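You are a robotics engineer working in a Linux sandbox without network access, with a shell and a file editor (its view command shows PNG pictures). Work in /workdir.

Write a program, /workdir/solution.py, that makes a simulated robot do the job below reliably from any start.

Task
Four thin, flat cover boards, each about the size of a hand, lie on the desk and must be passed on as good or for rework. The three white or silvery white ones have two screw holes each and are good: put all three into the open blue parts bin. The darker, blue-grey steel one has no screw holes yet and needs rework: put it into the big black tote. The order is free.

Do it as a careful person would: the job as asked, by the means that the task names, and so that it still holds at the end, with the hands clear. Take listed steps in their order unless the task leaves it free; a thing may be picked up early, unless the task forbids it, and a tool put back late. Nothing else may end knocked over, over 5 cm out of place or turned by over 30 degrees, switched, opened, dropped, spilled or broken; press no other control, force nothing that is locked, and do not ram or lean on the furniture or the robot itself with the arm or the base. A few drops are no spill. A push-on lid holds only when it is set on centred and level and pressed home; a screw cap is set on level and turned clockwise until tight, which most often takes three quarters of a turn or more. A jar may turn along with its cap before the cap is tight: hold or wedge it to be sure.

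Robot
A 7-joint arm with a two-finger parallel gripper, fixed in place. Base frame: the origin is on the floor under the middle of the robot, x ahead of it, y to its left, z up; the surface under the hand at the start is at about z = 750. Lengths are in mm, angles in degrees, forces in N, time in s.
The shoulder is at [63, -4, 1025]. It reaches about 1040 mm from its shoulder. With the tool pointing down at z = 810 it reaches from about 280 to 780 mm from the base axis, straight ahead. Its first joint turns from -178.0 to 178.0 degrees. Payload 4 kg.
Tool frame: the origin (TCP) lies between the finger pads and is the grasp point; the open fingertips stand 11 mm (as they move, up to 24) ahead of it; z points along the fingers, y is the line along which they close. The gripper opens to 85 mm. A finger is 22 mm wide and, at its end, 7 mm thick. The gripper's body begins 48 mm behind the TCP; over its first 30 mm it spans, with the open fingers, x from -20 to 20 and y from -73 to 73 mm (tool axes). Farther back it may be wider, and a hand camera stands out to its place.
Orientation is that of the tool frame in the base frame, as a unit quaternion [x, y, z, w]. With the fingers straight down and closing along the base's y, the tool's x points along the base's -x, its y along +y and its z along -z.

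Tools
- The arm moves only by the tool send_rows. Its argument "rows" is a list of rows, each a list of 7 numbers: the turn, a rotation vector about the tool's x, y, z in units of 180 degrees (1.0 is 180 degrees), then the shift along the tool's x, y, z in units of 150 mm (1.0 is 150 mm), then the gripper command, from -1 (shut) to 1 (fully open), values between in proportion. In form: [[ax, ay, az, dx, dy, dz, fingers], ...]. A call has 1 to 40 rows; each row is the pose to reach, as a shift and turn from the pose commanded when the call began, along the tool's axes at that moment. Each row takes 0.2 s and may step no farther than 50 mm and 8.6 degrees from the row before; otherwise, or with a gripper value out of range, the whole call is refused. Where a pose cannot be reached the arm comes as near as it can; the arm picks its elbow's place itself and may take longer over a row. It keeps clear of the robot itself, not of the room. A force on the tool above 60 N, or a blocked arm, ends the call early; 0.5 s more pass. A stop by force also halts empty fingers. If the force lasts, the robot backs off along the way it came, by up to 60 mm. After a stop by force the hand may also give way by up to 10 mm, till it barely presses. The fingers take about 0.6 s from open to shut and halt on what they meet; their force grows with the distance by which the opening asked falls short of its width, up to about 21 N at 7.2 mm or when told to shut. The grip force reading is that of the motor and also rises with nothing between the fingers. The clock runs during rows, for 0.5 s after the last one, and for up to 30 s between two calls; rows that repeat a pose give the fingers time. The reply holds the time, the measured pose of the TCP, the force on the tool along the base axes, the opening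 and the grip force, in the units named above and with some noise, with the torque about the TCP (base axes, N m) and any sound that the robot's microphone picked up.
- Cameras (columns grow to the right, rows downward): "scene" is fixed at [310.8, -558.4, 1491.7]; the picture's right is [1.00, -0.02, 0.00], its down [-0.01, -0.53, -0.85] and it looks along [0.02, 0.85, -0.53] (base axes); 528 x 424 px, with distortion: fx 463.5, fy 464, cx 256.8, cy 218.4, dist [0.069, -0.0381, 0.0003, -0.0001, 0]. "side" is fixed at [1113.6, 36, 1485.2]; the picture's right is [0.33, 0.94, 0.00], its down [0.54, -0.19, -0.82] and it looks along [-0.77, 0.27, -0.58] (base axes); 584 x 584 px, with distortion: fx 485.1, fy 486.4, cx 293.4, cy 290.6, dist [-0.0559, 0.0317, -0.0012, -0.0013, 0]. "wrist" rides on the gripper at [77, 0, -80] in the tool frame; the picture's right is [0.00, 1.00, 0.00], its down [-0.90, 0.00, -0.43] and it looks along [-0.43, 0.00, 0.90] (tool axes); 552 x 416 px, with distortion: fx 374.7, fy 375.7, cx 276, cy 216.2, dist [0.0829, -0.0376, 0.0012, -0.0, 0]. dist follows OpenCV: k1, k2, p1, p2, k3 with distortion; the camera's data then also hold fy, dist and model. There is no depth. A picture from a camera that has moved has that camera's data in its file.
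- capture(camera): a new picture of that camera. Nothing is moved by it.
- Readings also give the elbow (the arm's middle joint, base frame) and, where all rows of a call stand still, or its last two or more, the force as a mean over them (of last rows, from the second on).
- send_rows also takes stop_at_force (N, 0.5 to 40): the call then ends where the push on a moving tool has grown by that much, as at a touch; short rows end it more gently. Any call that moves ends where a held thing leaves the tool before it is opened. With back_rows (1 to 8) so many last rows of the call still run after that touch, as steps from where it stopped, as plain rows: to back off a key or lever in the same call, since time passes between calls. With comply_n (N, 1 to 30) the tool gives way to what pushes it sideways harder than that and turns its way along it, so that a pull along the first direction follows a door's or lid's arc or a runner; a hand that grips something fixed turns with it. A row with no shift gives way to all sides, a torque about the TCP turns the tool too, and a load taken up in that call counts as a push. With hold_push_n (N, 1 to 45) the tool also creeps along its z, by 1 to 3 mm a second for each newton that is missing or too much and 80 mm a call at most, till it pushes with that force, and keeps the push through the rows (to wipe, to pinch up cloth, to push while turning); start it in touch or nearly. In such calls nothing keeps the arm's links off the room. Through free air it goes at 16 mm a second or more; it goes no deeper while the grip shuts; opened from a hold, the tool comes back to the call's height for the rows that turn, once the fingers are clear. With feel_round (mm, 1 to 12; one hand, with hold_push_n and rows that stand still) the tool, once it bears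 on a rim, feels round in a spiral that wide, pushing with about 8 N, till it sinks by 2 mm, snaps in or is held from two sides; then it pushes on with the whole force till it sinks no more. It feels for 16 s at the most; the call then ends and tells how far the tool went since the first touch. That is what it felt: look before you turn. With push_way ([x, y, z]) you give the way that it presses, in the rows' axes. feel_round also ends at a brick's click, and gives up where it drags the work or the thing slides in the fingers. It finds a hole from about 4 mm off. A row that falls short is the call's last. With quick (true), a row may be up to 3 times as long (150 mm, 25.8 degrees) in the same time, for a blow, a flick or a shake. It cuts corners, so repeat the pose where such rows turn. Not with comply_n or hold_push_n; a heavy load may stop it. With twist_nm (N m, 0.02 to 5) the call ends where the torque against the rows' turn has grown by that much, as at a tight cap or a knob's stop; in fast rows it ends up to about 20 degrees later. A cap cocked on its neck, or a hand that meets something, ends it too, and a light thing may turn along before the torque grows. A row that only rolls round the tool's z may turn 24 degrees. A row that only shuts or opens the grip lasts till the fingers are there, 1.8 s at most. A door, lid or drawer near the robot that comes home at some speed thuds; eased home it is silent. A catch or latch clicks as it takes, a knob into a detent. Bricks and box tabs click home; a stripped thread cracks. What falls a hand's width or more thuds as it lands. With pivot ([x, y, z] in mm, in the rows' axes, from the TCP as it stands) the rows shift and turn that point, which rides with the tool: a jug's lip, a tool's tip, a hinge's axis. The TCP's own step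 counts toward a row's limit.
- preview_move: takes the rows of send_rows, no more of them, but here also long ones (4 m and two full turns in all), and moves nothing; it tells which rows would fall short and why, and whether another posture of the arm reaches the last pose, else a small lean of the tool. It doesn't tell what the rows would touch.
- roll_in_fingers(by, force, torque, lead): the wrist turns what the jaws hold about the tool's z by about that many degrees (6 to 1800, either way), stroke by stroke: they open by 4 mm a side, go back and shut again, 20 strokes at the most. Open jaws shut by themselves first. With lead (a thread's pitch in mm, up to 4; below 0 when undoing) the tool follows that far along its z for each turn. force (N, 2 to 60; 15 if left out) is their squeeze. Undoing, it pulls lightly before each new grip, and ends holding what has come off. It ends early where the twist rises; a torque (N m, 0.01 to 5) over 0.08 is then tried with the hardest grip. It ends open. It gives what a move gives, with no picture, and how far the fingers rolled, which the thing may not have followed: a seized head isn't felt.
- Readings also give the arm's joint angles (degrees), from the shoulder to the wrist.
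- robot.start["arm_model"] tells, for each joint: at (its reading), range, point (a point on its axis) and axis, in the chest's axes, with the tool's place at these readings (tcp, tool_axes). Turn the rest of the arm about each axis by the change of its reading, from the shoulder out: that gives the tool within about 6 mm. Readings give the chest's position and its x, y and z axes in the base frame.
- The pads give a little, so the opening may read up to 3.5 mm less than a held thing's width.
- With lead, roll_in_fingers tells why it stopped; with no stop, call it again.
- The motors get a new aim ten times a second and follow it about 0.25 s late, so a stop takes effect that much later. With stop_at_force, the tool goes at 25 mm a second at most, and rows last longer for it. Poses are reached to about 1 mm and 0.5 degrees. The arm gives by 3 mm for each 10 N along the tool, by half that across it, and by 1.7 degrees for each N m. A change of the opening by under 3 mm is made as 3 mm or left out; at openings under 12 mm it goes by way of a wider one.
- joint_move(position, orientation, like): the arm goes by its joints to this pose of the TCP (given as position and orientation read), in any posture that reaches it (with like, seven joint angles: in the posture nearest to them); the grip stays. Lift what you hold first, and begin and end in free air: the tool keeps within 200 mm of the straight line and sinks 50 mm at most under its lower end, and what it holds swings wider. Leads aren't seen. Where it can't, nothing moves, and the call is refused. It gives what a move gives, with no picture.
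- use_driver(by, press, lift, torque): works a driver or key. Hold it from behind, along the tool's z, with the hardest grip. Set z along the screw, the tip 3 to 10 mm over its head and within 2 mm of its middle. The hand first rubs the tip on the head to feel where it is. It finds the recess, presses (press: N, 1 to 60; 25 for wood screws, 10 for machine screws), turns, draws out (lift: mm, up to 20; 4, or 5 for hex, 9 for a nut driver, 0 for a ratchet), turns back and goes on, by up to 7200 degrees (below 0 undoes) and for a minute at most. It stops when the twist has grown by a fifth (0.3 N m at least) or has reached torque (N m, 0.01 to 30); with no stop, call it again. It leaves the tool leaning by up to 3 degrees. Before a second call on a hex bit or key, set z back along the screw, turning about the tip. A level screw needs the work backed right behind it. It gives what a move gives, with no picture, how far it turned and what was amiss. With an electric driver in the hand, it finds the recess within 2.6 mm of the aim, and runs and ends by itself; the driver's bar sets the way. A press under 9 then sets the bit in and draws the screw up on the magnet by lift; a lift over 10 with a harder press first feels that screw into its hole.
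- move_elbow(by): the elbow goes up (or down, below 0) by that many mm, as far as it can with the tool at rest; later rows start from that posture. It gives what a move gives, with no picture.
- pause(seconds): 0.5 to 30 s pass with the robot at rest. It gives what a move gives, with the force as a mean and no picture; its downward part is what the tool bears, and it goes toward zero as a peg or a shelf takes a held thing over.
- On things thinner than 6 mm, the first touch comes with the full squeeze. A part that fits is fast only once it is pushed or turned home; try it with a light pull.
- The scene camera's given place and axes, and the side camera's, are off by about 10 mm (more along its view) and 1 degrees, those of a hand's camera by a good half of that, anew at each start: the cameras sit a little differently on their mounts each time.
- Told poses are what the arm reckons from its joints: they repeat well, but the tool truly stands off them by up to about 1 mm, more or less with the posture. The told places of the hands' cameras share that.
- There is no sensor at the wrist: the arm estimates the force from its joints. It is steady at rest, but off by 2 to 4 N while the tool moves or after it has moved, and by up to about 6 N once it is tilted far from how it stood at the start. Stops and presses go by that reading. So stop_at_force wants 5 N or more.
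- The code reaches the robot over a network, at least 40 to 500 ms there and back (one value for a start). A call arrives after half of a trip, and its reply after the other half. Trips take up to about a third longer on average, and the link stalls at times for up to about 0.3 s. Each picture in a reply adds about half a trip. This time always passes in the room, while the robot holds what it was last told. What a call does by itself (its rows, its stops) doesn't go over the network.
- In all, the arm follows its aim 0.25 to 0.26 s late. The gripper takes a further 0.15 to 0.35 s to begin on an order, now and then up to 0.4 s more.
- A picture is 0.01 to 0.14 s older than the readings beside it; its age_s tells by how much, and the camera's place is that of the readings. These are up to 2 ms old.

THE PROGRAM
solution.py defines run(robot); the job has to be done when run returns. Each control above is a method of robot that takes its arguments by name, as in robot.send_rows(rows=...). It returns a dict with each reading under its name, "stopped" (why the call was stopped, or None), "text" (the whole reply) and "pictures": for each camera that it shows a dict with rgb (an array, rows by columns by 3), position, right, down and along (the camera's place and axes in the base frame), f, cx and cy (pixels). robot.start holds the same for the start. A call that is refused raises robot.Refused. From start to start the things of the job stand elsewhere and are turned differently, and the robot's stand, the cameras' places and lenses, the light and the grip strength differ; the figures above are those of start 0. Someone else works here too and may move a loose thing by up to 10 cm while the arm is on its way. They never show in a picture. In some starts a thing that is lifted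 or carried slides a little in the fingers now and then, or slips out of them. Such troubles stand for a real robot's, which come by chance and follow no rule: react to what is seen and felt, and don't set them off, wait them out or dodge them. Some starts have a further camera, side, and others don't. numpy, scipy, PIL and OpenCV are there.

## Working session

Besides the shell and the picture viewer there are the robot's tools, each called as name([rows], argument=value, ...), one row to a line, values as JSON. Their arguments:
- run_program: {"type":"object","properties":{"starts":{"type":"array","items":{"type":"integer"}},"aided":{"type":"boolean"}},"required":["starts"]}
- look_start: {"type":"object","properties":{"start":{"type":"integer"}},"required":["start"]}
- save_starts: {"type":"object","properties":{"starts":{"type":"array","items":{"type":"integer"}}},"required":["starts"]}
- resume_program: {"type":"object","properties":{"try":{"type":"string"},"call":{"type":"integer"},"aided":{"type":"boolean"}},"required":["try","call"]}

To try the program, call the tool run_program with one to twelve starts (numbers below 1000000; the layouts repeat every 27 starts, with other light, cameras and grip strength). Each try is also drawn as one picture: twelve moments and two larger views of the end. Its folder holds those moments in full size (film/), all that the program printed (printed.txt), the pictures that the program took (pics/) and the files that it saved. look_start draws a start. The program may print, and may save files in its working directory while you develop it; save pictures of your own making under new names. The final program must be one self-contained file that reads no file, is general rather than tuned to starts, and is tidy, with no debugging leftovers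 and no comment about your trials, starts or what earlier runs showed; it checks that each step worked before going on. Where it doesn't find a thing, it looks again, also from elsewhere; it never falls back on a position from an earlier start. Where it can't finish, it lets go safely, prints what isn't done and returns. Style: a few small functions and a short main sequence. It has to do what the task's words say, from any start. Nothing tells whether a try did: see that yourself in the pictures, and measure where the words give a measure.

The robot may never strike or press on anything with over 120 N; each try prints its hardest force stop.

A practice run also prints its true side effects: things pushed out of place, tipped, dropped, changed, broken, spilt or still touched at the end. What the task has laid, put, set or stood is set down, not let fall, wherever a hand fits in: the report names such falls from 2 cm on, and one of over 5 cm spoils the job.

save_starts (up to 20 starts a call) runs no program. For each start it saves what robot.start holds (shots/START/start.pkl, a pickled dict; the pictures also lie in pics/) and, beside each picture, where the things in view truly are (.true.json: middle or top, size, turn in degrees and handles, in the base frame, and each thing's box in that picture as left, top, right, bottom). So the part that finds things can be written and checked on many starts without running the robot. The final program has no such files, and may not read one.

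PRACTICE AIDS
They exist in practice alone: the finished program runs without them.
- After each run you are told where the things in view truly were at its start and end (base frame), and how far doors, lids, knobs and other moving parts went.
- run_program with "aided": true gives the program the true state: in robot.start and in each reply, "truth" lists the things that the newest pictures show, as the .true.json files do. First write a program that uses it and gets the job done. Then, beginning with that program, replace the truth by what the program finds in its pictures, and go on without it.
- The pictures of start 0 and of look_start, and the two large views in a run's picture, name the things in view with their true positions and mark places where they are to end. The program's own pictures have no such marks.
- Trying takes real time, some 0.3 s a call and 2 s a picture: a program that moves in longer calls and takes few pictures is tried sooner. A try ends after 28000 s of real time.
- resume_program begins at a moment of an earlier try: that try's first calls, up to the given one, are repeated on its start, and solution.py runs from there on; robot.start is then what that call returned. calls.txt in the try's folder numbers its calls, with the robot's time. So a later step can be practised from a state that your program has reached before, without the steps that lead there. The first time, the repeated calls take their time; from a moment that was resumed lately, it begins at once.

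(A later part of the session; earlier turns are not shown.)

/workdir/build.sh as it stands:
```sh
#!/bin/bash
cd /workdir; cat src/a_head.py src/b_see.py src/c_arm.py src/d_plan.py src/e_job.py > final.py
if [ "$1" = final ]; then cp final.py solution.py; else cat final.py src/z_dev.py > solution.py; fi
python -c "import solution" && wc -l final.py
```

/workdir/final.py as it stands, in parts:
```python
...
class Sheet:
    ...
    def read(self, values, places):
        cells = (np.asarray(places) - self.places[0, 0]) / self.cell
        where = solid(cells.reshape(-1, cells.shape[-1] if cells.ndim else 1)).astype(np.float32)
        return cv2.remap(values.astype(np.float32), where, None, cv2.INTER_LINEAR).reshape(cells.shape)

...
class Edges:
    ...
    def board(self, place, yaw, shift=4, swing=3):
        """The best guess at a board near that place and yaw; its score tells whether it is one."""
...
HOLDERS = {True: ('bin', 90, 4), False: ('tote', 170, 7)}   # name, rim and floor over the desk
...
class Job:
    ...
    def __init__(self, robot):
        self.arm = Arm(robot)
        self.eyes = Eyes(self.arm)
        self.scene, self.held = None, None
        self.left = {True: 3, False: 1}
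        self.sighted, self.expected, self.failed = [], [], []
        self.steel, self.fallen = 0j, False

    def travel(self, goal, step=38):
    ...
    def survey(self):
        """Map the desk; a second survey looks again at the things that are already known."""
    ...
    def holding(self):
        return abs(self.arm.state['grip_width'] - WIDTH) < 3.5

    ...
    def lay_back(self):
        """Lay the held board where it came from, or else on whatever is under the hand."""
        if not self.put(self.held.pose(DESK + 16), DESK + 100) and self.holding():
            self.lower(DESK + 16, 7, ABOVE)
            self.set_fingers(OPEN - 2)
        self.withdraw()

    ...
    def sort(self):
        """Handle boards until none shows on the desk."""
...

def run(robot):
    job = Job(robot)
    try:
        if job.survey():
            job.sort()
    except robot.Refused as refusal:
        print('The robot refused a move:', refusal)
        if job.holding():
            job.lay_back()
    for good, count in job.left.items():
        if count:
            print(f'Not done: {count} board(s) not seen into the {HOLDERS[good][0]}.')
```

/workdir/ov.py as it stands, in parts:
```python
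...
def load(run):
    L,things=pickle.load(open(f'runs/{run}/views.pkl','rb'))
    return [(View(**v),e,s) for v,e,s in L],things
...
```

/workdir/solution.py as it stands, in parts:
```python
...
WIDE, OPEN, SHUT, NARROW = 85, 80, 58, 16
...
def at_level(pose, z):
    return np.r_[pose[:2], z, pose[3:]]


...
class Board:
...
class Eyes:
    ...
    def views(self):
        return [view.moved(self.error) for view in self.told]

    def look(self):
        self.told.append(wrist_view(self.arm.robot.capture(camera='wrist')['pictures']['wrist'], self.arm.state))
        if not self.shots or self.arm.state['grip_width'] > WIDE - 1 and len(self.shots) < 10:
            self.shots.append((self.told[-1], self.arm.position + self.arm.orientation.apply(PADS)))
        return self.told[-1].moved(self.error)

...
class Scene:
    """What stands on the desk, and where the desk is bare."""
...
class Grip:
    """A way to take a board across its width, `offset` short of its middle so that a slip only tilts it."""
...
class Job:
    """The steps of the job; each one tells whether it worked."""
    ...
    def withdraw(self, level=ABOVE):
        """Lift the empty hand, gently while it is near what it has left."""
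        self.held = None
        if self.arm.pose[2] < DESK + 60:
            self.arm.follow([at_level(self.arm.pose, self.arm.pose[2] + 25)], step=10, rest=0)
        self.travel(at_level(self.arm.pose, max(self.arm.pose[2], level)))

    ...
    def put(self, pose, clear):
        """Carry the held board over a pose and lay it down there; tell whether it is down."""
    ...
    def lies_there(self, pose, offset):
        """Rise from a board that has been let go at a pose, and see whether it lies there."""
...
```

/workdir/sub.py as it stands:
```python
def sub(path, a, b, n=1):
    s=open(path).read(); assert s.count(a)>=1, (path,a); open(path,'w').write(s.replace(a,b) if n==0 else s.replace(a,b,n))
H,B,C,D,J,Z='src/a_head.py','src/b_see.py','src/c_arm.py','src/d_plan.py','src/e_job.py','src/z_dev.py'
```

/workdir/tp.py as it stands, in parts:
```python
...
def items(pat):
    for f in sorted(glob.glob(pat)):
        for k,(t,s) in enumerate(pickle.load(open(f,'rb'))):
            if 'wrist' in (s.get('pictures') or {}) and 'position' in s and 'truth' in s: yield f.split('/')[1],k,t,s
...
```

run_program(starts=[293,1000,1001,1002,1003,1004,1005,1006], aided=true)

```text
start 293: the program ran to its end; ended at 275 s after 123 calls; force stops 0; side effects: none; picture: runs/023_start293/film.png
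truly, at the start (base frame, mm): blank cover plate middle [247.0, 429.0, 752.0], turned 52.0 degrees; cover plates bin middle [689.0, 336.0, 795.0], turned -135.0 degrees; steel blank plate middle [388.0, 530.0, 751.0], turned 58.0 degrees; black storage tote middle [39.0, 810.0, 835.0], turned -132.0 degrees; blank cover plate middle [482.0, 431.0, 752.0], turned 138.0 degrees; blank cover plate middle [353.0, 329.0, 752.0], turned 62.0 degrees; purple cordless drill chuck middle [519.0, 256.0, 943.0], turned to -0.0 degrees (shut 0.0, open 360.0); purple cordless drill direction switch middle [602.0, 186.0, 975.0], turned to 20.0 degrees (shut -20.0, open 20.0); purple cordless drill trigger middle [571.0, 212.0, 901.0], slid to -0.0 (shut 0.0, open 8.0); purple cordless drill middle [585.0, 201.0, 883.0], turned -130.0 degrees
truly, at the end (base frame, mm): blank cover plate middle [693.0, 335.0, 761.0], turned 46.0 degrees; cover plates bin middle [689.0, 336.0, 795.0], turned -135.0 degrees; steel blank plate middle [27.0, 825.0, 758.0], turned -43.0 degrees; black storage tote middle [39.0, 810.0, 835.0], turned -132.0 degrees; blank cover plate middle [691.0, 335.0, 766.0], turned 45.0 degrees; blank cover plate middle [693.0, 335.0, 756.0], turned 45.0 degrees; purple cordless drill chuck middle [519.0, 256.0, 943.0], turned to -0.0 degrees (shut 0.0, open 360.0); purple cordless drill direction switch middle [602.0, 186.0, 975.0], turned to 20.0 degrees (shut -20.0, open 20.0); purple cordless drill middle [585.0, 201.0, 883.0], turned -130.0 degrees; heat shrink sleeve middle [205.0, 577.0, 752.0], turned -69.0 degrees; drill battery pack middle [582.0, 203.0, 772.0], turned -130.0 degrees; heat shrink sleeve middle [217.0, 593.0, 752.0], turned -73.0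 degrees
truly, parts that move: purple cordless drill chuck turns from 0 (shut) to 360 (open) degrees: -0 at the start, -0 to -0 on the way, -0 at the end; purple cordless drill direction switch turns from -20 (shut) to 20 (open) degrees: 20 at the start, 20 to 20 on the way, 20 at the end; purple cordless drill trigger slides from 0 (shut) to 8 (open) mm: -0 at the start, -0 to -0 on the way, -0 at the end; stubby impact driver chuck turns from 0 (shut) to 360 (open) degrees: -0 at the start, -0 to -0 on the way, -0 at the end; monitor power key slides from 0 (shut) to 3 (open) mm: -0 at the start, -0 to -0 on the way, -0 at the end; telephone one key slides from 0 (shut) to 3 (open) mm: -0 at the start, -0 to -0 on the way, -0 at the end; telephone two key slides from 0 (shut) to 3 (open) mm: -0 at the start, -0 to -0 on the way, -0 at the end; telephone four key slides from 0 (shut) to 3 (open) mm: -0 at the start, -0 to -0 on the way, -0 at the end
survey MISSs picks trestle put0 put13 c0.00 c0.00 c0.00 c0.90 pickw put1 c0.89 pickw put5 c0.91 pickw put10 c1.26 cpu43

start 1000: the program ran to its end; ended at 212 s after 103 calls; force stops 0; side effects: none; picture: runs/023_start1000/film.png
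truly, at the start (base frame, mm): blank cover plate middle [283.0, 396.0, 752.0], turned -135.0 degrees; cover plates bin middle [689.0, 265.0, 795.0], turned -135.0 degrees; steel blank plate middle [352.0, 503.0, 751.0], turned 39.0 degrees; black storage tote middle [39.0, 739.0, 835.0], turned -132.0 degrees; blank cover plate middle [446.0, 409.0, 752.0], turned -86.0 degrees; blank cover plate middle [363.0, 272.0, 752.0], turned -107.0 degrees; purple cordless drill chuck middle [519.0, 185.0, 943.0], turned to -0.0 degrees (shut 0.0, open 360.0); purple cordless drill direction switch middle [602.0, 116.0, 975.0], turned to 20.0 degrees (shut -20.0, open 20.0)
truly, at the end (base frame, mm): blank cover plate middle [692.0, 264.0, 761.0], turned -135.0 degrees; cover plates bin middle [689.0, 265.0, 795.0], turned -135.0 degrees; steel blank plate middle [31.0, 748.0, 758.0], turned 138.0 degrees; black storage tote middle [39.0, 739.0, 835.0], turned -132.0 degrees; blank cover plate middle [692.0, 265.0, 756.0], turned -135.0 degrees; blank cover plate middle [693.0, 264.0, 766.0], turned -136.0 degrees; purple cordless drill chuck middle [519.0, 185.0, 943.0], turned to -0.0 degrees (shut 0.0, open 360.0); purple cordless drill direction switch middle [602.0, 116.0, 975.0], turned to 20.0 degrees (shut -20.0, open 20.0); purple cordless drill middle [585.0, 130.0, 883.0], turned -130.0 degrees; heat shrink sleeve middle [205.0, 506.0, 752.0], turned -69.0 degrees; heat shrink sleeve middle [217.0, 523.0, 752.0], turned -73.0 degrees; heat shrink sleeve middle [229.0, 539.0, 752.0], turned -77.0 degrees; heat shrink sleeve middle [241.0, 555.0, 752.0], turned -81.0 degrees; black test lead middle [230.0, 580.0, 752.0]; drill battery pack middle [582.0,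 132.0, 772.0], turned -130.0 degrees; heat shrink sleeve middle [150.0, 550.0, 752.0], turned -43.0 degrees
truly, parts that move: purple cordless drill chuck turns from 0 (shut) to 360 (open) degrees: -0 at the start, -0 to -0 on the way, -0 at the end; purple cordless drill direction switch turns from -20 (shut) to 20 (open) degrees: 20 at the start, 20 to 20 on the way, 20 at the end; telephone one key slides from 0 (shut) to 3 (open) mm: -0 at the start, -0 to -0 on the way, -0 at the end; telephone four key slides from 0 (shut) to 3 (open) mm: -0 at the start, -0 to -0 on the way, -0 at the end; telephone seven key slides from 0 (shut) to 3 (open) mm: -0 at the start, -0 to -0 on the way, -0 at the end; telephone two key slides from 0 (shut) to 3 (open) mm: -0 at the start, -0 to -0 on the way, -0 at the end; monitor power key slides from 0 (shut) to 3 (open) mm: -0 at the start, -0 to -0 on the way, -0 at the end; stubby impact driver chuck turns from 0 (shut) to 360 (open) degrees: -0 at the start, -0 to -0 on the way, -0 at the end
survey picks trestle put0 LOST[453 354 765] put0 c0.90 LOST[417 408 767] pickw put0 c1.34 pickw put5 c1.30 pickw put10 c1.35 cpu31

start 1001: the program ran to its end; ended at 300 s after 129 calls; force stops 0; side effects: none; picture: runs/023_start1001/film.png
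truly, at the start (base frame, mm): blank cover plate middle [434.0, 399.0, 752.0], turned -59.0 degrees; cover plates bin middle [760.0, 265.0, 795.0], turned -135.0 degrees; steel blank plate middle [493.0, 548.0, 751.0], turned 136.0 degrees; black storage tote middle [109.0, 739.0, 835.0], turned -132.0 degrees; blank cover plate middle [602.0, 385.0, 752.0], turned -51.0 degrees; blank cover plate middle [486.0, 199.0, 752.0], turned 3.0 degrees; purple cordless drill chuck middle [590.0, 185.0, 943.0], turned to -0.0 degrees (shut 0.0, open 360.0); purple cordless drill direction switch middle [673.0, 116.0, 975.0], turned to 20.0 degrees (shut -20.0, open 20.0); purple cordless drill trigger middle [642.0, 142.0, 901.0], slid to -0.0 (shut 0.0, open 8.0); purple cordless drill middle [655.0, 130.0, 883.0], turned -130.0 degrees
truly, at the end (base frame, mm): blank cover plate middle [761.0, 267.0, 756.0], turned -135.0 degrees; cover plates bin middle [759.0, 265.0, 795.0], turned -135.0 degrees; steel blank plate middle [101.0, 746.0, 758.0], turned 138.0 degrees; black storage tote middle [109.0, 739.0, 835.0], turned -132.0 degrees; blank cover plate middle [761.0, 266.0, 766.0], turned -135.0 degrees; blank cover plate middle [764.0, 265.0, 761.0], turned 45.0 degrees; purple cordless drill chuck middle [590.0, 185.0, 943.0], turned to -0.0 degrees (shut 0.0, open 360.0); heat shrink sleeve middle [276.0, 506.0, 752.0], turned -69.0 degrees; purple cordless drill direction switch middle [673.0, 116.0, 975.0], turned to 20.0 degrees (shut -20.0, open 20.0); heat shrink sleeve middle [288.0, 523.0, 752.0], turned -73.0 degrees; purple cordless drill middle [655.0, 130.0, 883.0], turned -130.0 degrees; heat shrink sleeve middle [300.0, 539.0, 752.0], turned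 -77.0 degrees; heat shrink sleeve middle [312.0, 555.0, 752.0], turned -81.0 degrees; heat shrink sleeve middle [221.0, 550.0, 752.0], turned -43.0 degrees; heat shrink sleeve middle [233.0, 566.0, 752.0], turned -47.0 degrees; black test lead middle [301.0, 580.0, 752.0]
truly, parts that move: purple cordless drill chuck turns from 0 (shut) to 360 (open) degrees: -0 at the start, -0 to -0 on the way, -0 at the end; purple cordless drill direction switch turns from -20 (shut) to 20 (open) degrees: 20 at the start, 20 to 20 on the way, 20 at the end; purple cordless drill trigger slides from 0 (shut) to 8 (open) mm: -0 at the start, -0 to -0 on the way, -0 at the end; telephone one key slides from 0 (shut) to 3 (open) mm: -0 at the start, -0 to -0 on the way, -0 at the end; telephone four key slides from 0 (shut) to 3 (open) mm: -0 at the start, -0 to -0 on the way, -0 at the end; telephone seven key slides from 0 (shut) to 3 (open) mm: -0 at the start, -0 to -0 on the way, -0 at the end; telephone two key slides from 0 (shut) to 3 (open) mm: -0 at the start, -0 to -0 on the way, -0 at the end; stubby impact driver chuck turns from 0 (shut) to 360 (open) degrees: -0 at the start, -0 to -0 on the way, -0 at the end
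straight straight survey picks trestle put-0 put-1 c0.89 LOST[405 384 765] pickw put1 c1.32 slide pickw put5 c1.22 slide pickw put9 c1.31 cpu43

start 1002: the program ran to its end; ended at 316 s after 140 calls; force stops 0; side effects: none; picture: runs/023_start1002/film.png
truly, at the start (base frame, mm): blank cover plate middle [415.0, 326.0, 752.0], turned 140.0 degrees; cover plates bin middle [725.0, 301.0, 795.0], turned -135.0 degrees; steel blank plate middle [445.0, 513.0, 751.0], turned -4.0 degrees; black storage tote middle [74.0, 774.0, 835.0], turned -132.0 degrees; blank cover plate middle [568.0, 414.0, 752.0], turned -65.0 degrees; blank cover plate middle [494.0, 224.0, 752.0], turned -55.0 degrees; purple cordless drill chuck middle [555.0, 221.0, 943.0], turned to -0.0 degrees (shut 0.0, open 360.0); purple cordless drill direction switch middle [638.0, 151.0, 975.0], turned to 20.0 degrees (shut -20.0, open 20.0); purple cordless drill middle [620.0, 166.0, 883.0], turned -130.0 degrees
truly, at the end (base frame, mm): blank cover plate middle [725.0, 300.0, 756.0], turned 44.0 degrees; cover plates bin middle [725.0, 301.0, 795.0], turned -135.0 degrees; steel blank plate middle [76.0, 773.0, 758.0], turned -42.0 degrees; black storage tote middle [74.0, 774.0, 835.0], turned -132.0 degrees; blank cover plate middle [726.0, 299.0, 761.0], turned -136.0 degrees; blank cover plate middle [724.0, 300.0, 766.0], turned -135.0 degrees; purple cordless drill chuck middle [555.0, 221.0, 943.0], turned to -0.0 degrees (shut 0.0, open 360.0); purple cordless drill direction switch middle [638.0, 151.0, 975.0], turned to 20.0 degrees (shut -20.0, open 20.0); purple cordless drill middle [620.0, 166.0, 883.0], turned -130.0 degrees; heat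 shrink sleeve middle [240.0, 542.0, 752.0], turned -69.0 degrees; heat shrink sleeve middle [252.0, 558.0, 752.0], turned -73.0 degrees; heat shrink sleeve middle [264.0, 574.0, 752.0], turned -77.0 degrees; heat shrink sleeve middle [276.0, 590.0, 752.0], turned -81.0 degrees
truly, parts that move: purple cordless drill chuck turns from 0 (shut) to 360 (open) degrees: -0 at the start, -0 to -0 on the way, -0 at the end; purple cordless drill direction switch turns from -20 (shut) to 20 (open) degrees: 20 at the start, 20 to 20 on the way, 20 at the end; telephone one key slides from 0 (shut) to 3 (open) mm: -0 at the start, -0 to -0 on the way, -0 at the end; telephone four key slides from 0 (shut) to 3 (open) mm: -0 at the start, -0 to -0 on the way, -0 at the end; telephone seven key slides from 0 (shut) to 3 (open) mm: -0 at the start, -0 to -0 on the way, -0 at the end; telephone two key slides from 0 (shut) to 3 (open) mm: -0 at the start, -0 to -0 on the way, -0 at the end; telephone star key slides from 0 (shut) to 3 (open) mm: -0 at the start, -0 to -0 on the way, -0 at the end; telephone five key slides from 0 (shut) to 3 (open) mm: -0 at the start, -0 to -0 on the way, -0 at the end
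survey picks trestle put-0 LOST[376 391 874] NOPUT picks trestle put-7 put7 c0.90 pickw put0 c1.28 slide pickw put5 c1.28 slide pickw put10 c1.25 cpu42

start 1003: the program ran to its end; ended at 327 s after 129 calls; force stops 0; side effects: none; picture: runs/023_start1003/film.png
truly, at the start (base frame, mm): blank cover plate middle [293.0, 434.0, 752.0], turned 167.0 degrees; cover plates bin middle [725.0, 301.0, 795.0], turned -135.0 degrees; steel blank plate middle [433.0, 543.0, 751.0], turned 28.0 degrees; black storage tote middle [74.0, 774.0, 835.0], turned -132.0 degrees; blank cover plate middle [552.0, 486.0, 752.0], turned -19.0 degrees; blank cover plate middle [462.0, 239.0, 752.0], turned -61.0 degrees; purple cordless drill chuck middle [555.0, 221.0, 943.0], turned to -0.0 degrees (shut 0.0, open 360.0); purple cordless drill direction switch middle [638.0, 151.0, 975.0], turned to 20.0 degrees (shut -20.0, open 20.0); purple cordless drill trigger middle [607.0, 177.0, 901.0], slid to -0.0 (shut 0.0, open 8.0); purple cordless drill middle [620.0, 166.0, 883.0], turned -130.0 degrees; drill battery pack middle [618.0, 168.0, 772.0], turned -130.0 degrees
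truly, at the end (base frame, mm): blank cover plate middle [730.0, 300.0, 756.0], turned 45.0 degrees; cover plates bin middle [725.0, 301.0, 795.0], turned -135.0 degrees; steel blank plate middle [75.0, 775.0, 758.0], turned -42.0 degrees; black storage tote middle [74.0, 774.0, 835.0], turned -132.0 degrees; blank cover plate middle [730.0, 300.0, 761.0], turned -134.0 degrees; blank cover plate middle [729.0, 300.0, 766.0], turned -135.0 degrees; purple cordless drill chuck middle [555.0, 221.0, 943.0], turned to -0.0 degrees (shut 0.0, open 360.0); purple cordless drill direction switch middle [638.0, 151.0, 975.0], turned to 20.0 degrees (shut -20.0, open 20.0); purple cordless drill middle [620.0, 166.0, 883.0], turned -130.0 degrees; heat shrink sleeve middle [240.0, 542.0, 752.0], turned -69.0 degrees; heat shrink sleeve middle [252.0, 558.0, 752.0], turned -73.0 degrees; heat shrink sleeve middle [264.0, 574.0, 752.0], turned -77.0 degrees; heat shrink sleeve middle [276.0, 590.0, 752.0], turned -81.0 degrees
truly, parts that move: purple cordless drill chuck turns from 0 (shut) to 360 (open) degrees: -0 at the start, -0 to -0 on the way, -0 at the end; purple cordless drill direction switch turns from -20 (shut) to 20 (open) degrees: 20 at the start, 20 to 20 on the way, 20 at the end; purple cordless drill trigger slides from 0 (shut) to 8 (open) mm: -0 at the start, -0 to -0 on the way, -0 at the end; small spray bottle trigger turns from 0 (shut) to 20 (open) degrees: -0 at the start, -0 to -0 on the way, -0 at the end; telephone two key slides from 0 (shut) to 3 (open) mm: -0 at the start, -0 to -0 on the way, -0 at the end; telephone three key slides from 0 (shut) to 3 (open) mm: -0 at the start, -0 to -0 on the way, -0 at the end; telephone one key slides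 from 0 (shut) to 3 (open) mm: -0 at the start, -0 to -0 on the way, -0 at the end; telephone five key slides from 0 (shut) to 3 (open) mm: -0 at the start, -0 to -0 on the way, -0 at the end
straight survey picks trestle put-0 put7 c0.90 pickw put1 c1.30 pickw put5 c1.31 slide pickw put10 c1.20 cpu52

start 1004: the program ran to its end; ended at 240 s after 107 calls; force stops 0; side effects: none; picture: runs/023_start1004/film.png
truly, at the start (base frame, mm): blank cover plate middle [215.0, 339.0, 752.0], turned -177.0 degrees; cover plates bin middle [654.0, 230.0, 795.0], turned -135.0 degrees; steel blank plate middle [346.0, 463.0, 751.0], turned -178.0 degrees; black storage tote middle [3.0, 704.0, 835.0], turned -132.0 degrees; blank cover plate middle [496.0, 398.0, 752.0], turned -174.0 degrees; blank cover plate middle [382.0, 310.0, 752.0], turned -53.0 degrees; purple cordless drill chuck middle [484.0, 150.0, 943.0], turned to -0.0 degrees (shut 0.0, open 360.0); purple cordless drill direction switch middle [567.0, 80.0, 975.0], turned to 20.0 degrees (shut -20.0, open 20.0); purple cordless drill trigger middle [536.0, 106.0, 901.0], slid to -0.0 (shut 0.0, open 8.0); purple cordless drill middle [549.0, 95.0, 883.0], turned -130.0 degrees; drill battery pack middle [547.0, 97.0, 772.0], turned -130.0 degrees
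truly, at the end (base frame, mm): blank cover plate middle [659.0, 227.0, 766.0], turned -136.0 degrees; cover plates bin middle [655.0, 230.0, 795.0], turned -135.0 degrees; steel blank plate middle [-6.0, 712.0, 758.0], turned -42.0 degrees; black storage tote middle [3.0, 704.0, 835.0], turned -132.0 degrees; blank cover plate middle [659.0, 227.0, 761.0], turned -136.0 degrees; blank cover plate middle [660.0, 227.0, 756.0], turned -135.0 degrees; purple cordless drill chuck middle [484.0, 150.0, 943.0], turned to -0.0 degrees (shut 0.0, open 360.0); purple cordless drill direction switch middle [567.0, 80.0, 975.0], turned to 20.0 degrees (shut -20.0, open 20.0); purple cordless drill middle [549.0, 95.0, 883.0], turned -130.0 degrees; heat shrink sleeve middle [170.0, 471.0, 752.0], turned -69.0 degrees; heat shrink sleeve middle [182.0, 487.0, 752.0], turned -73.0 degrees; heat shrink sleeve middle [194.0, 503.0, 752.0], turned -77.0 degrees; heat shrink sleeve middle [206.0, 520.0, 752.0], turned -81.0 degrees; camera monitor middle [663.0, 458.0, 1000.0], turned -45.0 degrees; black test lead middle [195.0, 544.0, 752.0]; drill battery pack middle [547.0, 97.0, 772.0], turned -130.0 degrees
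truly, parts that move: purple cordless drill chuck turns from 0 (shut) to 360 (open) degrees: -0 at the start, -0 to -0 on the way, -0 at the end; purple cordless drill direction switch turns from -20 (shut) to 20 (open) degrees: 20 at the start, 20 to 20 on the way, 20 at the end; purple cordless drill trigger slides from 0 (shut) to 8 (open) mm: -0 at the start, -0 to -0 on the way, -0 at the end; telephone one key slides from 0 (shut) to 3 (open) mm: -0 at the start, -0 to -0 on the way, -0 at the end; telephone four key slides from 0 (shut) to 3 (open) mm: -0 at the start, -0 to -0 on the way, -0 at the end; telephone seven key slides from 0 (shut) to 3 (open) mm: -0 at the start, -0 to -0 on the way, -0 at the end; telephone two key slides from 0 (shut) to 3 (open) mm: -0 at the start, -0 to -0 on the way, -0 at the end; telephone five key slides from 0 (shut) to 3 (open) mm: -0 at the start, -0 to -0 on the way, -0 at the end
straight straight survey straight picks trestle put0 put-0 c0.91 pickw put-0 c1.25 pickw put5 c1.26 pickw put9 c1.31 cpu32

start 1005: the program ran to its end; ended at 304 s after 126 calls; force stops 0; side effects: none; picture: runs/023_start1005/film.png
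truly, at the start (base frame, mm): blank cover plate middle [350.0, 441.0, 752.0], turned 157.0 degrees; cover plates bin middle [725.0, 301.0, 795.0], turned -135.0 degrees; steel blank plate middle [430.0, 584.0, 751.0], turned -145.0 degrees; black storage tote middle [74.0, 774.0, 835.0], turned -132.0 degrees; blank cover plate middle [567.0, 420.0, 752.0], turned 128.0 degrees; blank cover plate middle [468.0, 311.0, 752.0], turned -43.0 degrees; purple cordless drill chuck middle [555.0, 221.0, 943.0], turned to -0.0 degrees (shut 0.0, open 360.0)
truly, at the end (base frame, mm): blank cover plate middle [727.0, 302.0, 756.0], turned 45.0 degrees; cover plates bin middle [725.0, 301.0, 795.0], turned -135.0 degrees; steel blank plate middle [72.0, 778.0, 758.0], turned 138.0 degrees; black storage tote middle [74.0, 774.0, 835.0], turned -132.0 degrees; blank cover plate middle [727.0, 302.0, 766.0], turned 45.0 degrees; blank cover plate middle [706.0, 323.0, 761.0], turned -135.0 degrees; purple cordless drill chuck middle [555.0, 221.0, 943.0], turned to -0.0 degrees (shut 0.0, open 360.0); purple cordless drill direction switch middle [638.0, 151.0, 975.0], turned to 20.0 degrees (shut -20.0, open 20.0); purple cordless drill middle [620.0, 166.0, 883.0], turned -130.0 degrees; heat shrink sleeve middle [240.0, 542.0, 752.0], turned -69.0 degrees; heat shrink sleeve middle [252.0, 558.0, 752.0], turned -73.0 degrees; heat shrink sleeve middle [264.0, 574.0, 752.0], turned -77.0 degrees; heat shrink sleeve middle [276.0, 590.0, 752.0], turned -81.0 degrees
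truly, parts that move: purple cordless drill chuck turns from 0 (shut) to 360 (open) degrees: -0 at the start, -0 to -0 on the way, -0 at the end; purple cordless drill direction switch turns from -20 (shut) to 20 (open) degrees: 20 at the start, 20 to 20 on the way, 20 at the end; small spray bottle trigger turns from 0 (shut) to 20 (open) degrees: -0 at the start, -0 to -0 on the way, -0 at the end; telephone three key slides from 0 (shut) to 3 (open) mm: -0 at the start, -0 to -0 on the way, -0 at the end; telephone two key slides from 0 (shut) to 3 (open) mm: -0 at the start, -0 to -0 on the way, -0 at the end; telephone six key slides from 0 (shut) to 3 (open) mm: -0 at the start, -0 to -0 on the way, -0 at the end; telephone five key slides from 0 (shut) to 3 (open) mm: -0 at the start, -0 to -0 on the way, -0 at the end; telephone one key slides from 0 (shut) to 3 (open) mm: -0 at the start, -0 to -0 on the way, -0 at the end
straight straight survey picks trestle put-0 put8 c0.92 pickw put0 c1.27 pickw put5 c1.25 slide pickw put10 c1.24 cpu45

start 1006: the program ran to its end; ended at 308 s after 139 calls; force stops 0; side effects: none; picture: runs/023_start1006/film.png
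truly, at the start (base frame, mm): blank cover plate middle [467.0, 414.0, 752.0], turned -136.0 degrees; cover plates bin middle [760.0, 265.0, 795.0], turned -135.0 degrees; steel blank plate middle [508.0, 575.0, 751.0], turned -46.0 degrees; black storage tote middle [109.0, 739.0, 835.0], turned -132.0 degrees; blank cover plate middle [594.0, 424.0, 752.0], turned -135.0 degrees; blank cover plate middle [453.0, 264.0, 752.0], turned -112.0 degrees; heat shrink sleeve middle [276.0, 506.0, 752.0], turned -69.0 degrees
truly, at the end (base frame, mm): blank cover plate middle [760.0, 265.0, 756.0], turned 46.0 degrees; cover plates bin middle [760.0, 265.0, 795.0], turned -135.0 degrees; steel blank plate middle [107.0, 743.0, 758.0], turned 138.0 degrees; black storage tote middle [109.0, 739.0, 835.0], turned -132.0 degrees; blank cover plate middle [763.0, 263.0, 761.0], turned -135.0 degrees; blank cover plate middle [762.0, 264.0, 766.0], turned -135.0 degrees; purple cordless drill chuck middle [590.0, 185.0, 943.0], turned to -0.0 degrees (shut 0.0, open 360.0); heat shrink sleeve middle [276.0, 506.0, 752.0], turned -69.0 degrees; purple cordless drill direction switch middle [673.0, 116.0, 975.0], turned to 20.0 degrees (shut -20.0, open 20.0); heat shrink sleeve middle [288.0, 523.0, 752.0], turned -73.0 degrees; purple cordless drill middle [655.0, 130.0, 883.0], turned -130.0 degrees; heat shrink sleeve middle [300.0, 539.0, 752.0], turned -77.0 degrees; heat shrink sleeve middle [312.0, 555.0, 752.0], turned -81.0 degrees; heat shrink sleeve middle [221.0, 550.0, 752.0], turned -43.0 degrees; heat shrink sleeve middle [233.0, 566.0, 752.0], turned -47.0 degrees; black test lead middle [301.0, 580.0, 752.0]
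truly, parts that move: telephone one key slides from 0 (shut) to 3 (open) mm: -0 at the start, -0 to -0 on the way, -0 at the end; telephone four key slides from 0 (shut) to 3 (open) mm: -0 at the start, -0 to -0 on the way, -0 at the end; telephone seven key slides from 0 (shut) to 3 (open) mm: -0 at the start, -0 to -0 on the way, -0 at the end; telephone two key slides from 0 (shut) to 3 (open) mm: -0 at the start, -0 to -0 on the way, -0 at the end; telephone five key slides from 0 (shut) to 3 (open) mm: -0 at the start, -0 to -0 on the way, -0 at the end; telephone star key slides from 0 (shut) to 3 (open) mm: -0 at the start, -0 to -0 on the way, -0 at the end; purple cordless drill chuck turns from 0 (shut) to 360 (open) degrees: -0 at the start, -0 to -0 on the way, -0 at the end; purple cordless drill direction switch turns from -20 (shut) to 20 (open) degrees: 20 at the start, 20 to 20 on the way, 20 at the end
straight survey pickw put3 c1.20 pickw put7 c1.17 slide picks trestle LOST[512 544 820] NOPUT picks trestle LOST[473 314 778] put7 put11 c0.85 MISSw pickw put11 c1.17 cpu45
```

```bash
cd /workdir && grep -B4 -A3 "left the tool; the commanded pose" runs/023_start1000/trace.txt runs/023_start1001/trace.txt -h | grep -v TEXT | cut -c1-135; echo 1002; grep -h -B7 -A5 "^put True.*771.*76[0-9]\]" runs/023_start1002/trace.txt | cut -c1-135; echo 1006; grep -h -B7 -A9 "473 314 778\] \[" runs/023_start1006/trace.txt | grep -v TEXT| cut -c1-135
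```

```text
   go 1 [452 354 764 94 0.00] -> [451 354 771] [-0.30 -2.5 -1.00] 70 28.0 70 stopped in row 9: the force on the tool changed by as much
   go 1 [451 354 771 94 0.00] -> [451 354 771] [0.90 -0.60 0.30] 78 0.10 72 
put True [452 354 771 94 0.00] [451 354 771]
   go 1 [451 354 756 94 0.00] -> [452 354 766] [-1.40 -0.70 2.0] 70 4.0 73 stopped in row 5: the force on the tool changed by as much a
   go 1 [452 354 756 94 0.00] -> [453 354 765] [-2.9 -2.7 6.7] 73 2.2 74 stopped in row 3: the held thing left the tool; the commanded 
   go 1 [453 354 756 94 0.00] -> [453 354 764] [0.70 -0.30 3.5] 78 0.10 76 stopped in row 4: the force on the tool changed by as much a
   go 1 [453 354 765 94 0.00] -> [455 354 766] [0.00 -1.40 5.4] 70 28.1 78 
   go 1 [453 354 795 94 0.00] -> [451 354 792] [1.20 -1.10 -3.2] 70 27.8 79 
--
track 14 w(447,409,4 s1.19) -> w(447,409,4 s0.70) [-4.9 0.71 3.5 -0.63 -0.37 -0.20]
   go 1 [415 407 780 3.8 0.00] -> [415 407 780] [-0.20 -1.60 0.40] 80 0.00 113 
   go 1 [415 407 756 3.8 0.00] -> [417 409 766] [-1.60 -2.0 5.8] 72 2.0 115 stopped in row 7: the force on the tool changed by as much 
   go 1 [417 409 756 3.8 0.00] -> [416 408 764] [-1.50 -2.3 4.0] 76 2.8 117 stopped in row 3: the force on the tool changed by as much 
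   go 1 [416 408 766 3.8 0.00] -> [417 408 767] [-2.1 -1.20 0.50] 70 27.1 118 stopped in row 3: the held thing left the tool; the comma
   go 1 [417 408 795 3.8 0.00] -> [417 408 795] [-0.60 -0.90 0.10] 70 27.9 119 
pick True grip(w(447,409,4 s0.70) f0 o32 w80 m49)
  berth [[670 285 770 -46 0.00] 16.0]
--
   go 1 [405 383 788 31 0.00] -> [405 383 788] [-0.30 0.30 -1.30] 80 0.00 148 
track 19 w(432,399,31 s1.15) -> w(433,399,30 s0.78) [2.7 2.6 2.1 -0.04 0.16 -0.71]
   go 1 [405 383 780 30 0.00] -> [406 383 780] [-0.70 -0.80 0.00] 80 0.00 150 
   go 1 [405 383 756 30 0.00] -> [405 384 765] [-1.90 -0.40 5.1] 72 3.3 152 stopped in row 7: the force on the tool changed by as much 
   go 1 [405 384 756 30 0.00] -> [405 384 765] [-2.7 -0.70 7.7] 72 3.7 153 stopped in row 2: the held thing left the tool; the commande
   go 1 [405 384 756 30 0.00] -> [406 384 762] [0.00 -1.70 0.20] 81 0.10 154 stopped in row 4: the force on the tool changed by as much
   go 1 [406 384 764 30 0.00] -> [406 385 766] [-1.30 0.40 6.4] 70 23.7 156 
   go 1 [406 384 795 30 0.00] -> [406 384 792] [-0.80 -0.40 0.30] 70 23.1 157 
1002
   go 1 [363 370 795 -41 0.00] -> [364 370 792] [0.20 0.40 -4.9] 70 20.7 99 
pick True grip(s(387,348,139 s0.64) f180 o32 w80 m48)
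trestle [372 362 771 -40 0.00]
   go 3 [372 362 796 -40 0.00] -> [372 361 796] [-1.60 0.50 -1.10] 70 21.2 101 
   go 1 [372 362 796 -40 0.00] -> [372 361 796] [-1.80 0.40 -1.10] 70 20.8 102 
   go 1 [372 362 764 -40 0.00] -> [372 362 766] [-2.8 1.10 0.70] 70 20.0 104 
   go 1 [372 362 766 -40 0.00] -> [372 362 764] [-2.1 1.20 -1.10] 78 0.00 107 
put True [372 362 771 -40 0.00] [372 362 764]
   go 1 [372 362 756 -40 0.00] -> [372 362 763] [-1.70 0.50 0.50] 78 0.00 108 stopped in row 4: the force on the tool changed by as muc
   go 1 [372 362 765 -40 0.00] -> [372 362 766] [-1.90 -0.90 2.8] 70 20.8 110 
   go 1 [372 362 795 -40 0.00] -> [373 362 794] [-1.80 1.90 -3.0] 70 21.1 111 
  berth [[46 796 773 -42 0.00] 21.5]
   go 4 [46 796 980 -42 0.00] -> [46 796 979] [-1.90 0.60 -3.3] 70 21.2 118 
1006
   go 1 [511 559 756 134 0.00] -> [511 559 764] [0.80 0.10 2.1] 80 0.40 208 stopped in row 7: the force on the tool changed by as much 
   go 1 [511 559 765 134 0.00] -> [511 559 767] [0.00 -0.20 4.7] 70 37 210 
   go 1 [511 559 795 134 0.00] -> [510 558 791] [0.20 -0.10 -0.40] 70 38 211 
pick True grip(s(488,582,134 s0.64) f0 o32 w80 m48)
trestle [473 314 771 -112 0.00]
   go 3 [473 314 796 -112 0.00] -> [471 314 795] [-0.80 0.40 -1.10] 70 38 219 
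   go 1 [473 314 796 -112 0.00] -> [473 315 797] [0.10 0.00 -1.40] 70 38 220 
   go 1 [473 314 764 -112 0.00] -> [473 314 778] [-0.80 -1.00 1.20] 59 0.70 222 stopped in row 8: the held thing left the tool; the com
   go 1 [473 314 778 -112 0.00] -> [473 314 778] [-0.80 -0.10 0.10] 79 0.10 224 
put True [473 314 771 -112 0.00] [473 314 778]
   go 1 [473 315 756 -112 0.00] -> [473 315 764] [-0.60 -0.80 2.3] 79 0.10 225 stopped in row 6: the force on the tool changed by as mu
   go 1 [473 315 766 -112 0.00] -> [473 314 767] [0.30 -1.60 4.9] 70 39 227 
   go 1 [473 315 795 -112 0.00] -> [473 315 792] [0.80 1.20 -0.80] 70 38 229 
  berth [[84 763 773 -42 0.00] 23.1]
   go 4 [84 763 980 -42 0.00] -> [84 762 981] [1.10 1.30 -2.7] 70 38 236 
   go 1 [84 763 798 -42 0.00] -> [85 762 798] [1.10 0.30 -2.1] 70 38 244 
   go 1 [84 763 766 -42 0.00] -> [84 763 784] [1.00 1.00 -1.70] 70 37 246 stopped in row 7: the force on the tool changed by as much as
   go 1 [84 763 784 -42 0.00] -> [84 763 784] [1.60 1.00 -0.10] 78 0.00 247 
```

```bash
cd /workdir && sed -n 24,40p runs/019_start141/calls.txt | cut -c1-160; sed -n '/^pick/,/^check/p' runs/019_start141/trace.txt | head -24 | cut -c1-170; grep -l "TIP" runs/*/printed.txt
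```

```text
24 61.4 s capture
25 63.0 s send_rows
26 65.2 s send_rows
27 67.0 s send_rows
28 68.4 s send_rows
29 74.5 s send_rows
30 80.2 s send_rows
31 81.6 s send_rows
32 83.3 s send_rows
33 85.3 s send_rows
34 91.8 s send_rows
35 93.4 s send_rows
36 94.8 s send_rows
37 97.9 s send_rows
38 100.3 s send_rows
39 102.1 s send_rows
40 103.5 s send_rows
pick True grip(s(430,582,35 s0.58) f0 o32 w80 m50)
   go 1 [404 563 795 35 0.00] -> [402 562 792] [0.80 -2.0 -2.1] 70 19.9 68 
  berth [[49 794 773 -42 0.00] 21.9]
   go 4 [49 794 980 -42 0.00] -> [48 792 980] [1.70 -1.00 -1.60] 70 19.8 74 
   go 1 [49 794 798 -42 0.00] -> [50 795 878] [0.50 -1.00 -1.00] 70 19.4 80 stopped in row 25: the force on the tool changed by as much as was ask
   go 1 [50 795 766 -42 0.00] -> [48 794 878] [1.60 -1.70 1.30] 70 19.9 82 stopped in row 3: the force on the tool changed by as much as was aske
   go 1 [48 794 766 -42 0.00] -> [49 793 877] [1.40 -0.40 0.50] 70 20.0 83 stopped in row 5: the force on the tool changed by as much as was aske
   go 1 [49 793 766 -42 0.00] -> [48 795 874] [1.90 -0.10 -0.60] 70 19.4 85 stopped in row 6: the force on the tool changed by as much as was aske
put False [49 794 773 -42 0.00] [48 795 874]
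   go 4 [403 564 850 35 0.00] -> [404 561 865] [-0.40 -3.9 16.2] 70 20.2 92 
   TEXT [66 58 20.6 48 -17.5 77 -15.9] []
   go 3 [403 564 850 35 0.00] -> [402 563 838] [1.20 -0.30 -1.40] 70 20.1 93 
   TEXT [66 60 20.0 48 -17.9 75 -15.3] []
   go 3 [403 564 850 35 0.00] -> [404 563 850] [1.70 -0.80 -2.1] 70 19.7 95 
   go 1 [403 564 791 35 0.00] -> [402 564 791] [0.50 -1.40 -0.90] 70 20.2 98 
   go 1 [403 564 759 35 0.00] -> [404 564 772] [1.10 0.00 3.5] 59 0.30 100 stopped in row 8: the force on the tool changed by as much as was aske
   go 1 [404 564 772 35 0.00] -> [404 563 769] [1.60 -0.40 1.70] 79 0.00 102 
put True [403 564 766 35 0.00] [404 563 769]
   go 1 [404 564 797 35 0.00] -> [404 565 797] [1.70 0.60 -0.70] 79 0.10 104 
   go 3 [404 564 1060 35 0.00] -> [405 564 1061] [1.70 -1.70 -0.10] 79 0.00 106 
   go 3 [404 564 1060 35 0.00] -> [404 565 1059] [1.50 -0.60 0.10] 79 0.10 107 
   go 3 [48 504 1110 91 -35] -> [48 501 1110] [2.9 -0.30 1.90] 85 0.10 112 
look 11 [] [-0.44 4.9 0.89 -0.18 0.23 -0.12]
   go 3 [287 451 1110 63 -35] -> [287 451 1108] [1.00 -1.00 1.50] 85 0.10 116 
```

```bash
cd /workdir && python - <<'E'
import pickle
L,things=pickle.load(open('runs/019_start141/views.pkl','rb'))
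things={k:(complex(v[0]),float(v[1])) for k,v in things.items()}
open('solution.py','a').write(f'''

def _RUN(robot):
    job = Job(robot)
    job.eyes.error = np.array([-0.44, 4.9, 0.89, -0.18, 0.23, -0.12])
    view = job.eyes.look()
    job.scene = Scene({things!r}, [view])
    job.held = Grip(Board(430+582j, 35, False, 1), 0, 32, 80); job.arm.opening = SHUT
    pose = np.array([49, 794, 773, -42, 0.])
    job.arm.pose = at_level(pose, 980)
    print(job.put(pose, 980), job.lies_there(pose, 32))
    job.withdraw()
''')
E
```

```text
(no output)
```

resume_program(try="019_start141", call=29, aided=true)

```text
start 141: the program ran to its end; ended at 100 s after 10 calls; force stops 0; side effects: none; picture: runs/024_start141/film.png
truly, at the start (base frame, mm): blank cover plate middle [350.0, 441.0, 752.0], turned 157.0 degrees; cover plates bin middle [725.0, 301.0, 795.0], turned -135.0 degrees; steel blank plate middle [430.0, 584.0, 751.0], turned -145.0 degrees; black storage tote middle [74.0, 774.0, 835.0], turned -132.0 degrees; blank cover plate middle [567.0, 420.0, 752.0], turned 128.0 degrees; blank cover plate middle [468.0, 311.0, 752.0], turned -43.0 degrees; purple cordless drill chuck middle [555.0, 221.0, 943.0], turned to -0.0 degrees (shut 0.0, open 360.0); purple cordless drill direction switch middle [638.0, 151.0, 975.0], turned to 20.0 degrees (shut -20.0, open 20.0); purple cordless drill trigger middle [607.0, 177.0, 901.0], slid to -0.0 (shut 0.0, open 8.0); purple cordless drill middle [620.0, 166.0, 883.0], turned -130.0 degrees; drill battery pack middle [618.0, 168.0, 772.0], turned -130.0 degrees
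truly, at the end (base frame, mm): blank cover plate middle [350.0, 441.0, 752.0], turned 157.0 degrees; cover plates bin middle [725.0, 301.0, 795.0], turned -135.0 degrees; steel blank plate middle [77.0, 767.0, 758.0], turned 140.0 degrees; black storage tote middle [74.0, 774.0, 835.0], turned -132.0 degrees; blank cover plate middle [567.0, 420.0, 752.0], turned 128.0 degrees; blank cover plate middle [468.0, 311.0, 752.0], turned -43.0 degrees; telephone six key middle [-60.0, 919.0, 1059.0], slid to -0.0 (shut 0.0, open 3.0); telephone five key middle [-79.0, 899.0, 1059.0], slid to -0.0 (shut 0.0, open 3.0); telephone three key middle [-60.0, 919.0, 1085.0], slid to -0.0 (shut 0.0, open 3.0); telephone nine key middle [-60.0, 919.0, 1033.0], slid to -0.0 (shut 0.0, open 3.0); telephone two key middle [-79.0, 899.0, 1085.0], slid to -0.0 (shut 0.0, open 3.0); telephone eight key middle [-79.0, 899.0, 1033.0], slid to -0.0 (shut 0.0, open 3.0); telephone four key middle [-99.0, 880.0, 1059.0], slid to -0.0 (shut 0.0, open 3.0); telephone one key middle [-99.0, 880.0, 1085.0], slid to -0.0 (shut 0.0, open 3.0); telephone seven key middle [-99.0, 880.0, 1033.0], slid to -0.0 (shut 0.0, open 3.0); telephone hash key middle [-60.0, 919.0, 1007.0], slid to -0.0 (shut 0.0, open 3.0)
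truly, parts that move: purple cordless drill chuck turns from 0 (shut) to 360 (open) degrees: -0 at the start, -0 to -0 on the way, -0 at the end; purple cordless drill direction switch turns from -20 (shut) to 20 (open) degrees: 20 at the start, 20 to 20 on the way, 20 at the end; purple cordless drill trigger slides from 0 (shut) to 8 (open) mm: -0 at the start, -0 to -0 on the way, -0 at the end; telephone one key slides from 0 (shut) to 3 (open) mm: -0 at the start, -0 to -0 on the way, -0 at the end; telephone four key slides from 0 (shut) to 3 (open) mm: -0 at the start, -0 to -0 on the way, -0 at the end; telephone seven key slides from 0 (shut) to 3 (open) mm: -0 at the start, -0 to -0 on the way, -0 at the end; telephone two key slides from 0 (shut) to 3 (open) mm: -0 at the start, -0 to -0 on the way, -0 at the end; telephone star key slides from 0 (shut) to 3 (open) mm: -0 at the start, -0 to -0 on the way, -0 at the end
True True
LOST[50 795 798] TIP put25 c0.87 cpu1
```

```bash
cd /workdir && ./build.sh; cut -c1-170 runs/024_start141/trace.txt; ls runs/024_start141/film runs/024_start141/pics
```

```text
1002 final.py
  berth [[704 319 770 -45 0.00] 16.0]
  berth [[728 295 770 -45 0.00] 13.5]
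  berth [[698 325 770 -45 0.00] 16.0]
  berth [[733 289 770 -45 0.00] 7.2]
  berth [[712 311 770 -45 0.00] 16.0]
  berth [[723 299 770 -45 0.00] 15.6]
  berth [[49 794 773 -42 0.00] 21.9]
  berth [[71 774 773 138 0.00] 11.7]
  berth [[43 800 773 -42 0.00] 23.3]
  berth [[65 779 773 138 0.00] 4.9]
  berth [[88 759 773 138 0.00] 20.6]
  berth [[80 766 773 138 0.00] 21.9]
   go 3 [49 794 980 -42 0.00] -> [50 794 980] [1.30 -1.00 -0.60] 70 19.9 77 
   go 1 [49 794 798 -42 0.00] -> [49 794 879] [0.50 -1.00 -0.30] 70 20.0 82 stopped in row 25: the force on the tool changed by as much as was ask
   go 6 [49 794 798 -42 0.00] -> [50 795 798] [1.80 -1.30 0.90] 58 0.00 92 stopped in row 22: the held thing left the tool; the commanded pose is
   TEXT [93 78 24.1 14.3 -24.2 76 -130] [stopped in row 22: the held thing left the tool; the commanded pose is now the measured one]
   go 1 [50 795 798 -42 0.00] -> [49 795 798] [0.70 -1.00 1.00] 78 0.10 94 
put True [49 794 773 -42 0.00] [49 795 798]
   go 1 [50 795 823 -42 0.00] -> [50 795 823] [1.80 -0.50 0.80] 78 0.00 96 
   go 3 [50 795 980 -42 0.00] -> [50 796 980] [0.70 -1.70 0.00] 78 0.00 98 
check 1 w(73,773,-42 s0.00) 771 -> s(79,766,-38 s0.87)
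   go 3 [50 795 1060 -42 0.00] -> [50 796 1060] [2.3 -1.10 0.80] 78 0.00 100 
runs/024_start141/film:
00_0s.png
01_5s.png
02_19s.png
03_31s.png
04_39s.png
05_54s.png
06_61s.png
07_74s.png
08_82s.png
09_88s.png
10_100s.png
11_100s.png

runs/024_start141/pics:
041_wrist.json
041_wrist.png
052_wrist.json
052_wrist.png
```

View /workdir/runs/024_start141/film.png

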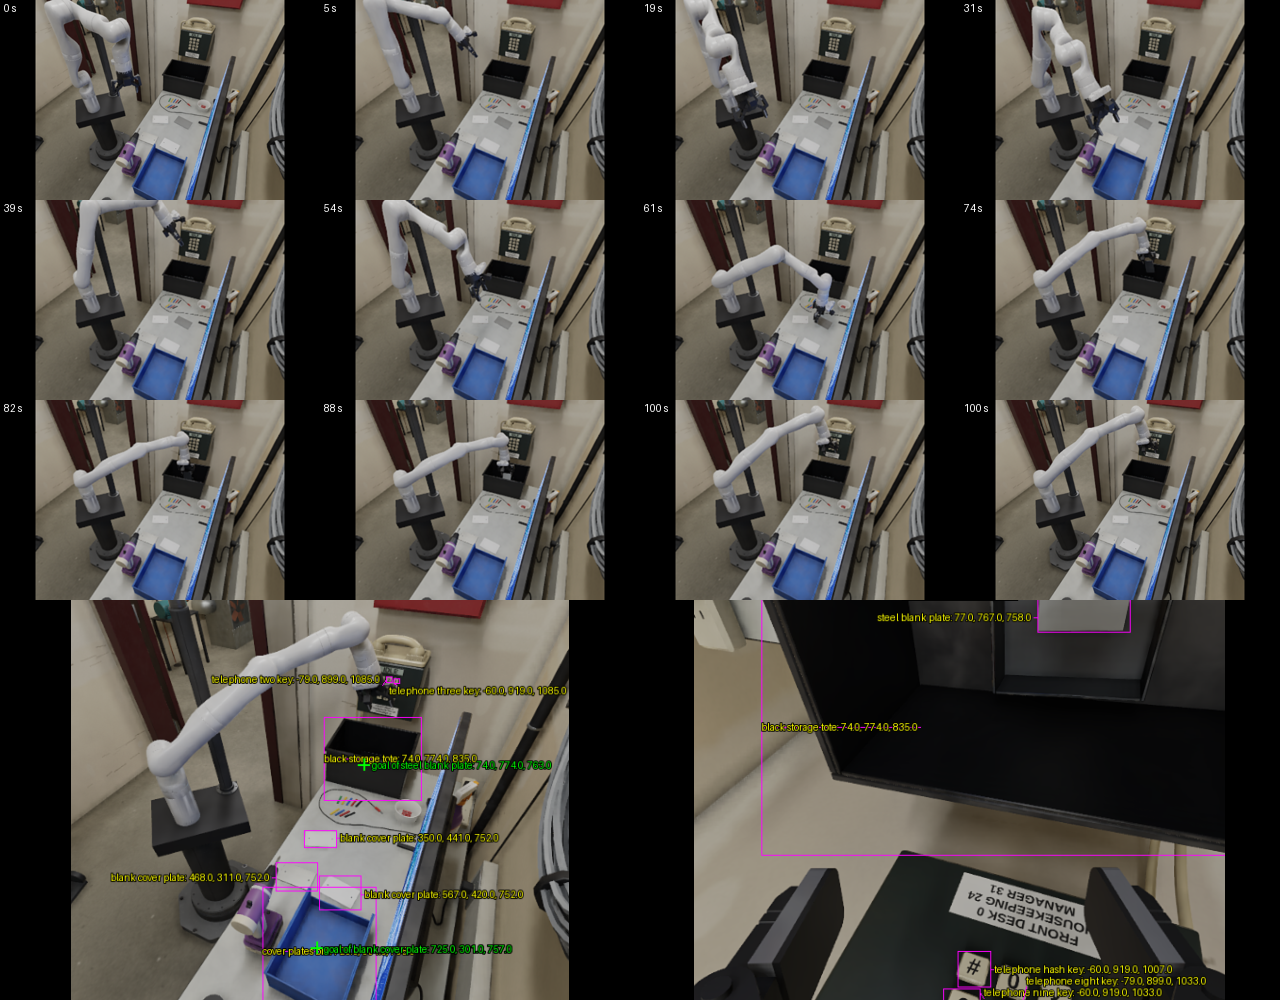

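```bash
cd /workdir && cat > e5.py <<'E'
from sub import *
s=open(J).read()
a=s.index('def run(robot)')
s=s[:a].rstrip('\n')+'''

    def finish(self):
        """Lay down whatever is still in the hand, and tell what isn't done."""
        if self.held and self.holding():
            with suppress(self.arm.robot.Refused):
                self.lay_back()
        for good, count in self.left.items():
            if count:
                print(f'Not done: {count} board(s) not seen into the {HOLDERS[good][0]}.')


def run(robot):
    job = Job(robot)
    try:
        if job.survey():
            job.sort()
    except robot.Refused as refusal:
        print('The robot refused a move:', refusal)
    finally:
        job.finish()
'''
open(J,'w').write(s)
sub(J,'''        self.scene, self.held = None, None
        self.left = {True: 3, False: 1}
        self.sighted, self.expected, self.failed = [], [], []
        self.steel, self.fallen = 0j, False
''','''        self.scene, self.held = None, None      # the map of the desk, and the grip on the board in the hand
        self.left = {True: 3, False: 1}         # how many good boards and how many others are still to go
        self.sighted, self.expected = [], []    # the boards seen in the survey, and places where boards should be
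        self.failed = []                        # places where a grip has missed
        self.steel, self.fallen = 0j, False     # where the steel board lay, and whether a good one has fallen since
''')
E
python e5.py && ./build.sh && python - <<'E'
import ast,re,glob,pickle
src=open('/workdir/final.py').read(); t=ast.parse(src)
names=[n.name for n in ast.walk(t) if isinstance(n,(ast.FunctionDef,ast.ClassDef))]+[a.asname or a.name for n in ast.walk(t) if isinstance(n,(ast.Import,ast.ImportFrom)) for a in n.names]
names+=[x.id for n in t.body if isinstance(n,ast.Assign) for x in ast.walk(n.targets[0]) if isinstance(x,ast.Name)]
print('unused',[n for n in names if len(re.findall(r'\b'+n+r'\b',src))<2])
print('longest',sorted([(n.end_lineno-n.lineno+1,n.name) for n in ast.walk(t) if isinstance(n,ast.FunctionDef)])[-6:], max(map(len,src.split('\n'))))
print({tuple(round(x) for x in pickle.load(open(p,'rb'))['chest position']) for p in glob.glob('/workdir/shots/*/start.pkl')})
E
```

```text
1009 final.py
unused []
longest [(17, 'survey'), (18, 'best_shift'), (18, 'mount_error'), (18, 'slide'), (20, 'deliver'), (21, 'follow')] 141
{(0, 0, 1025)}
```

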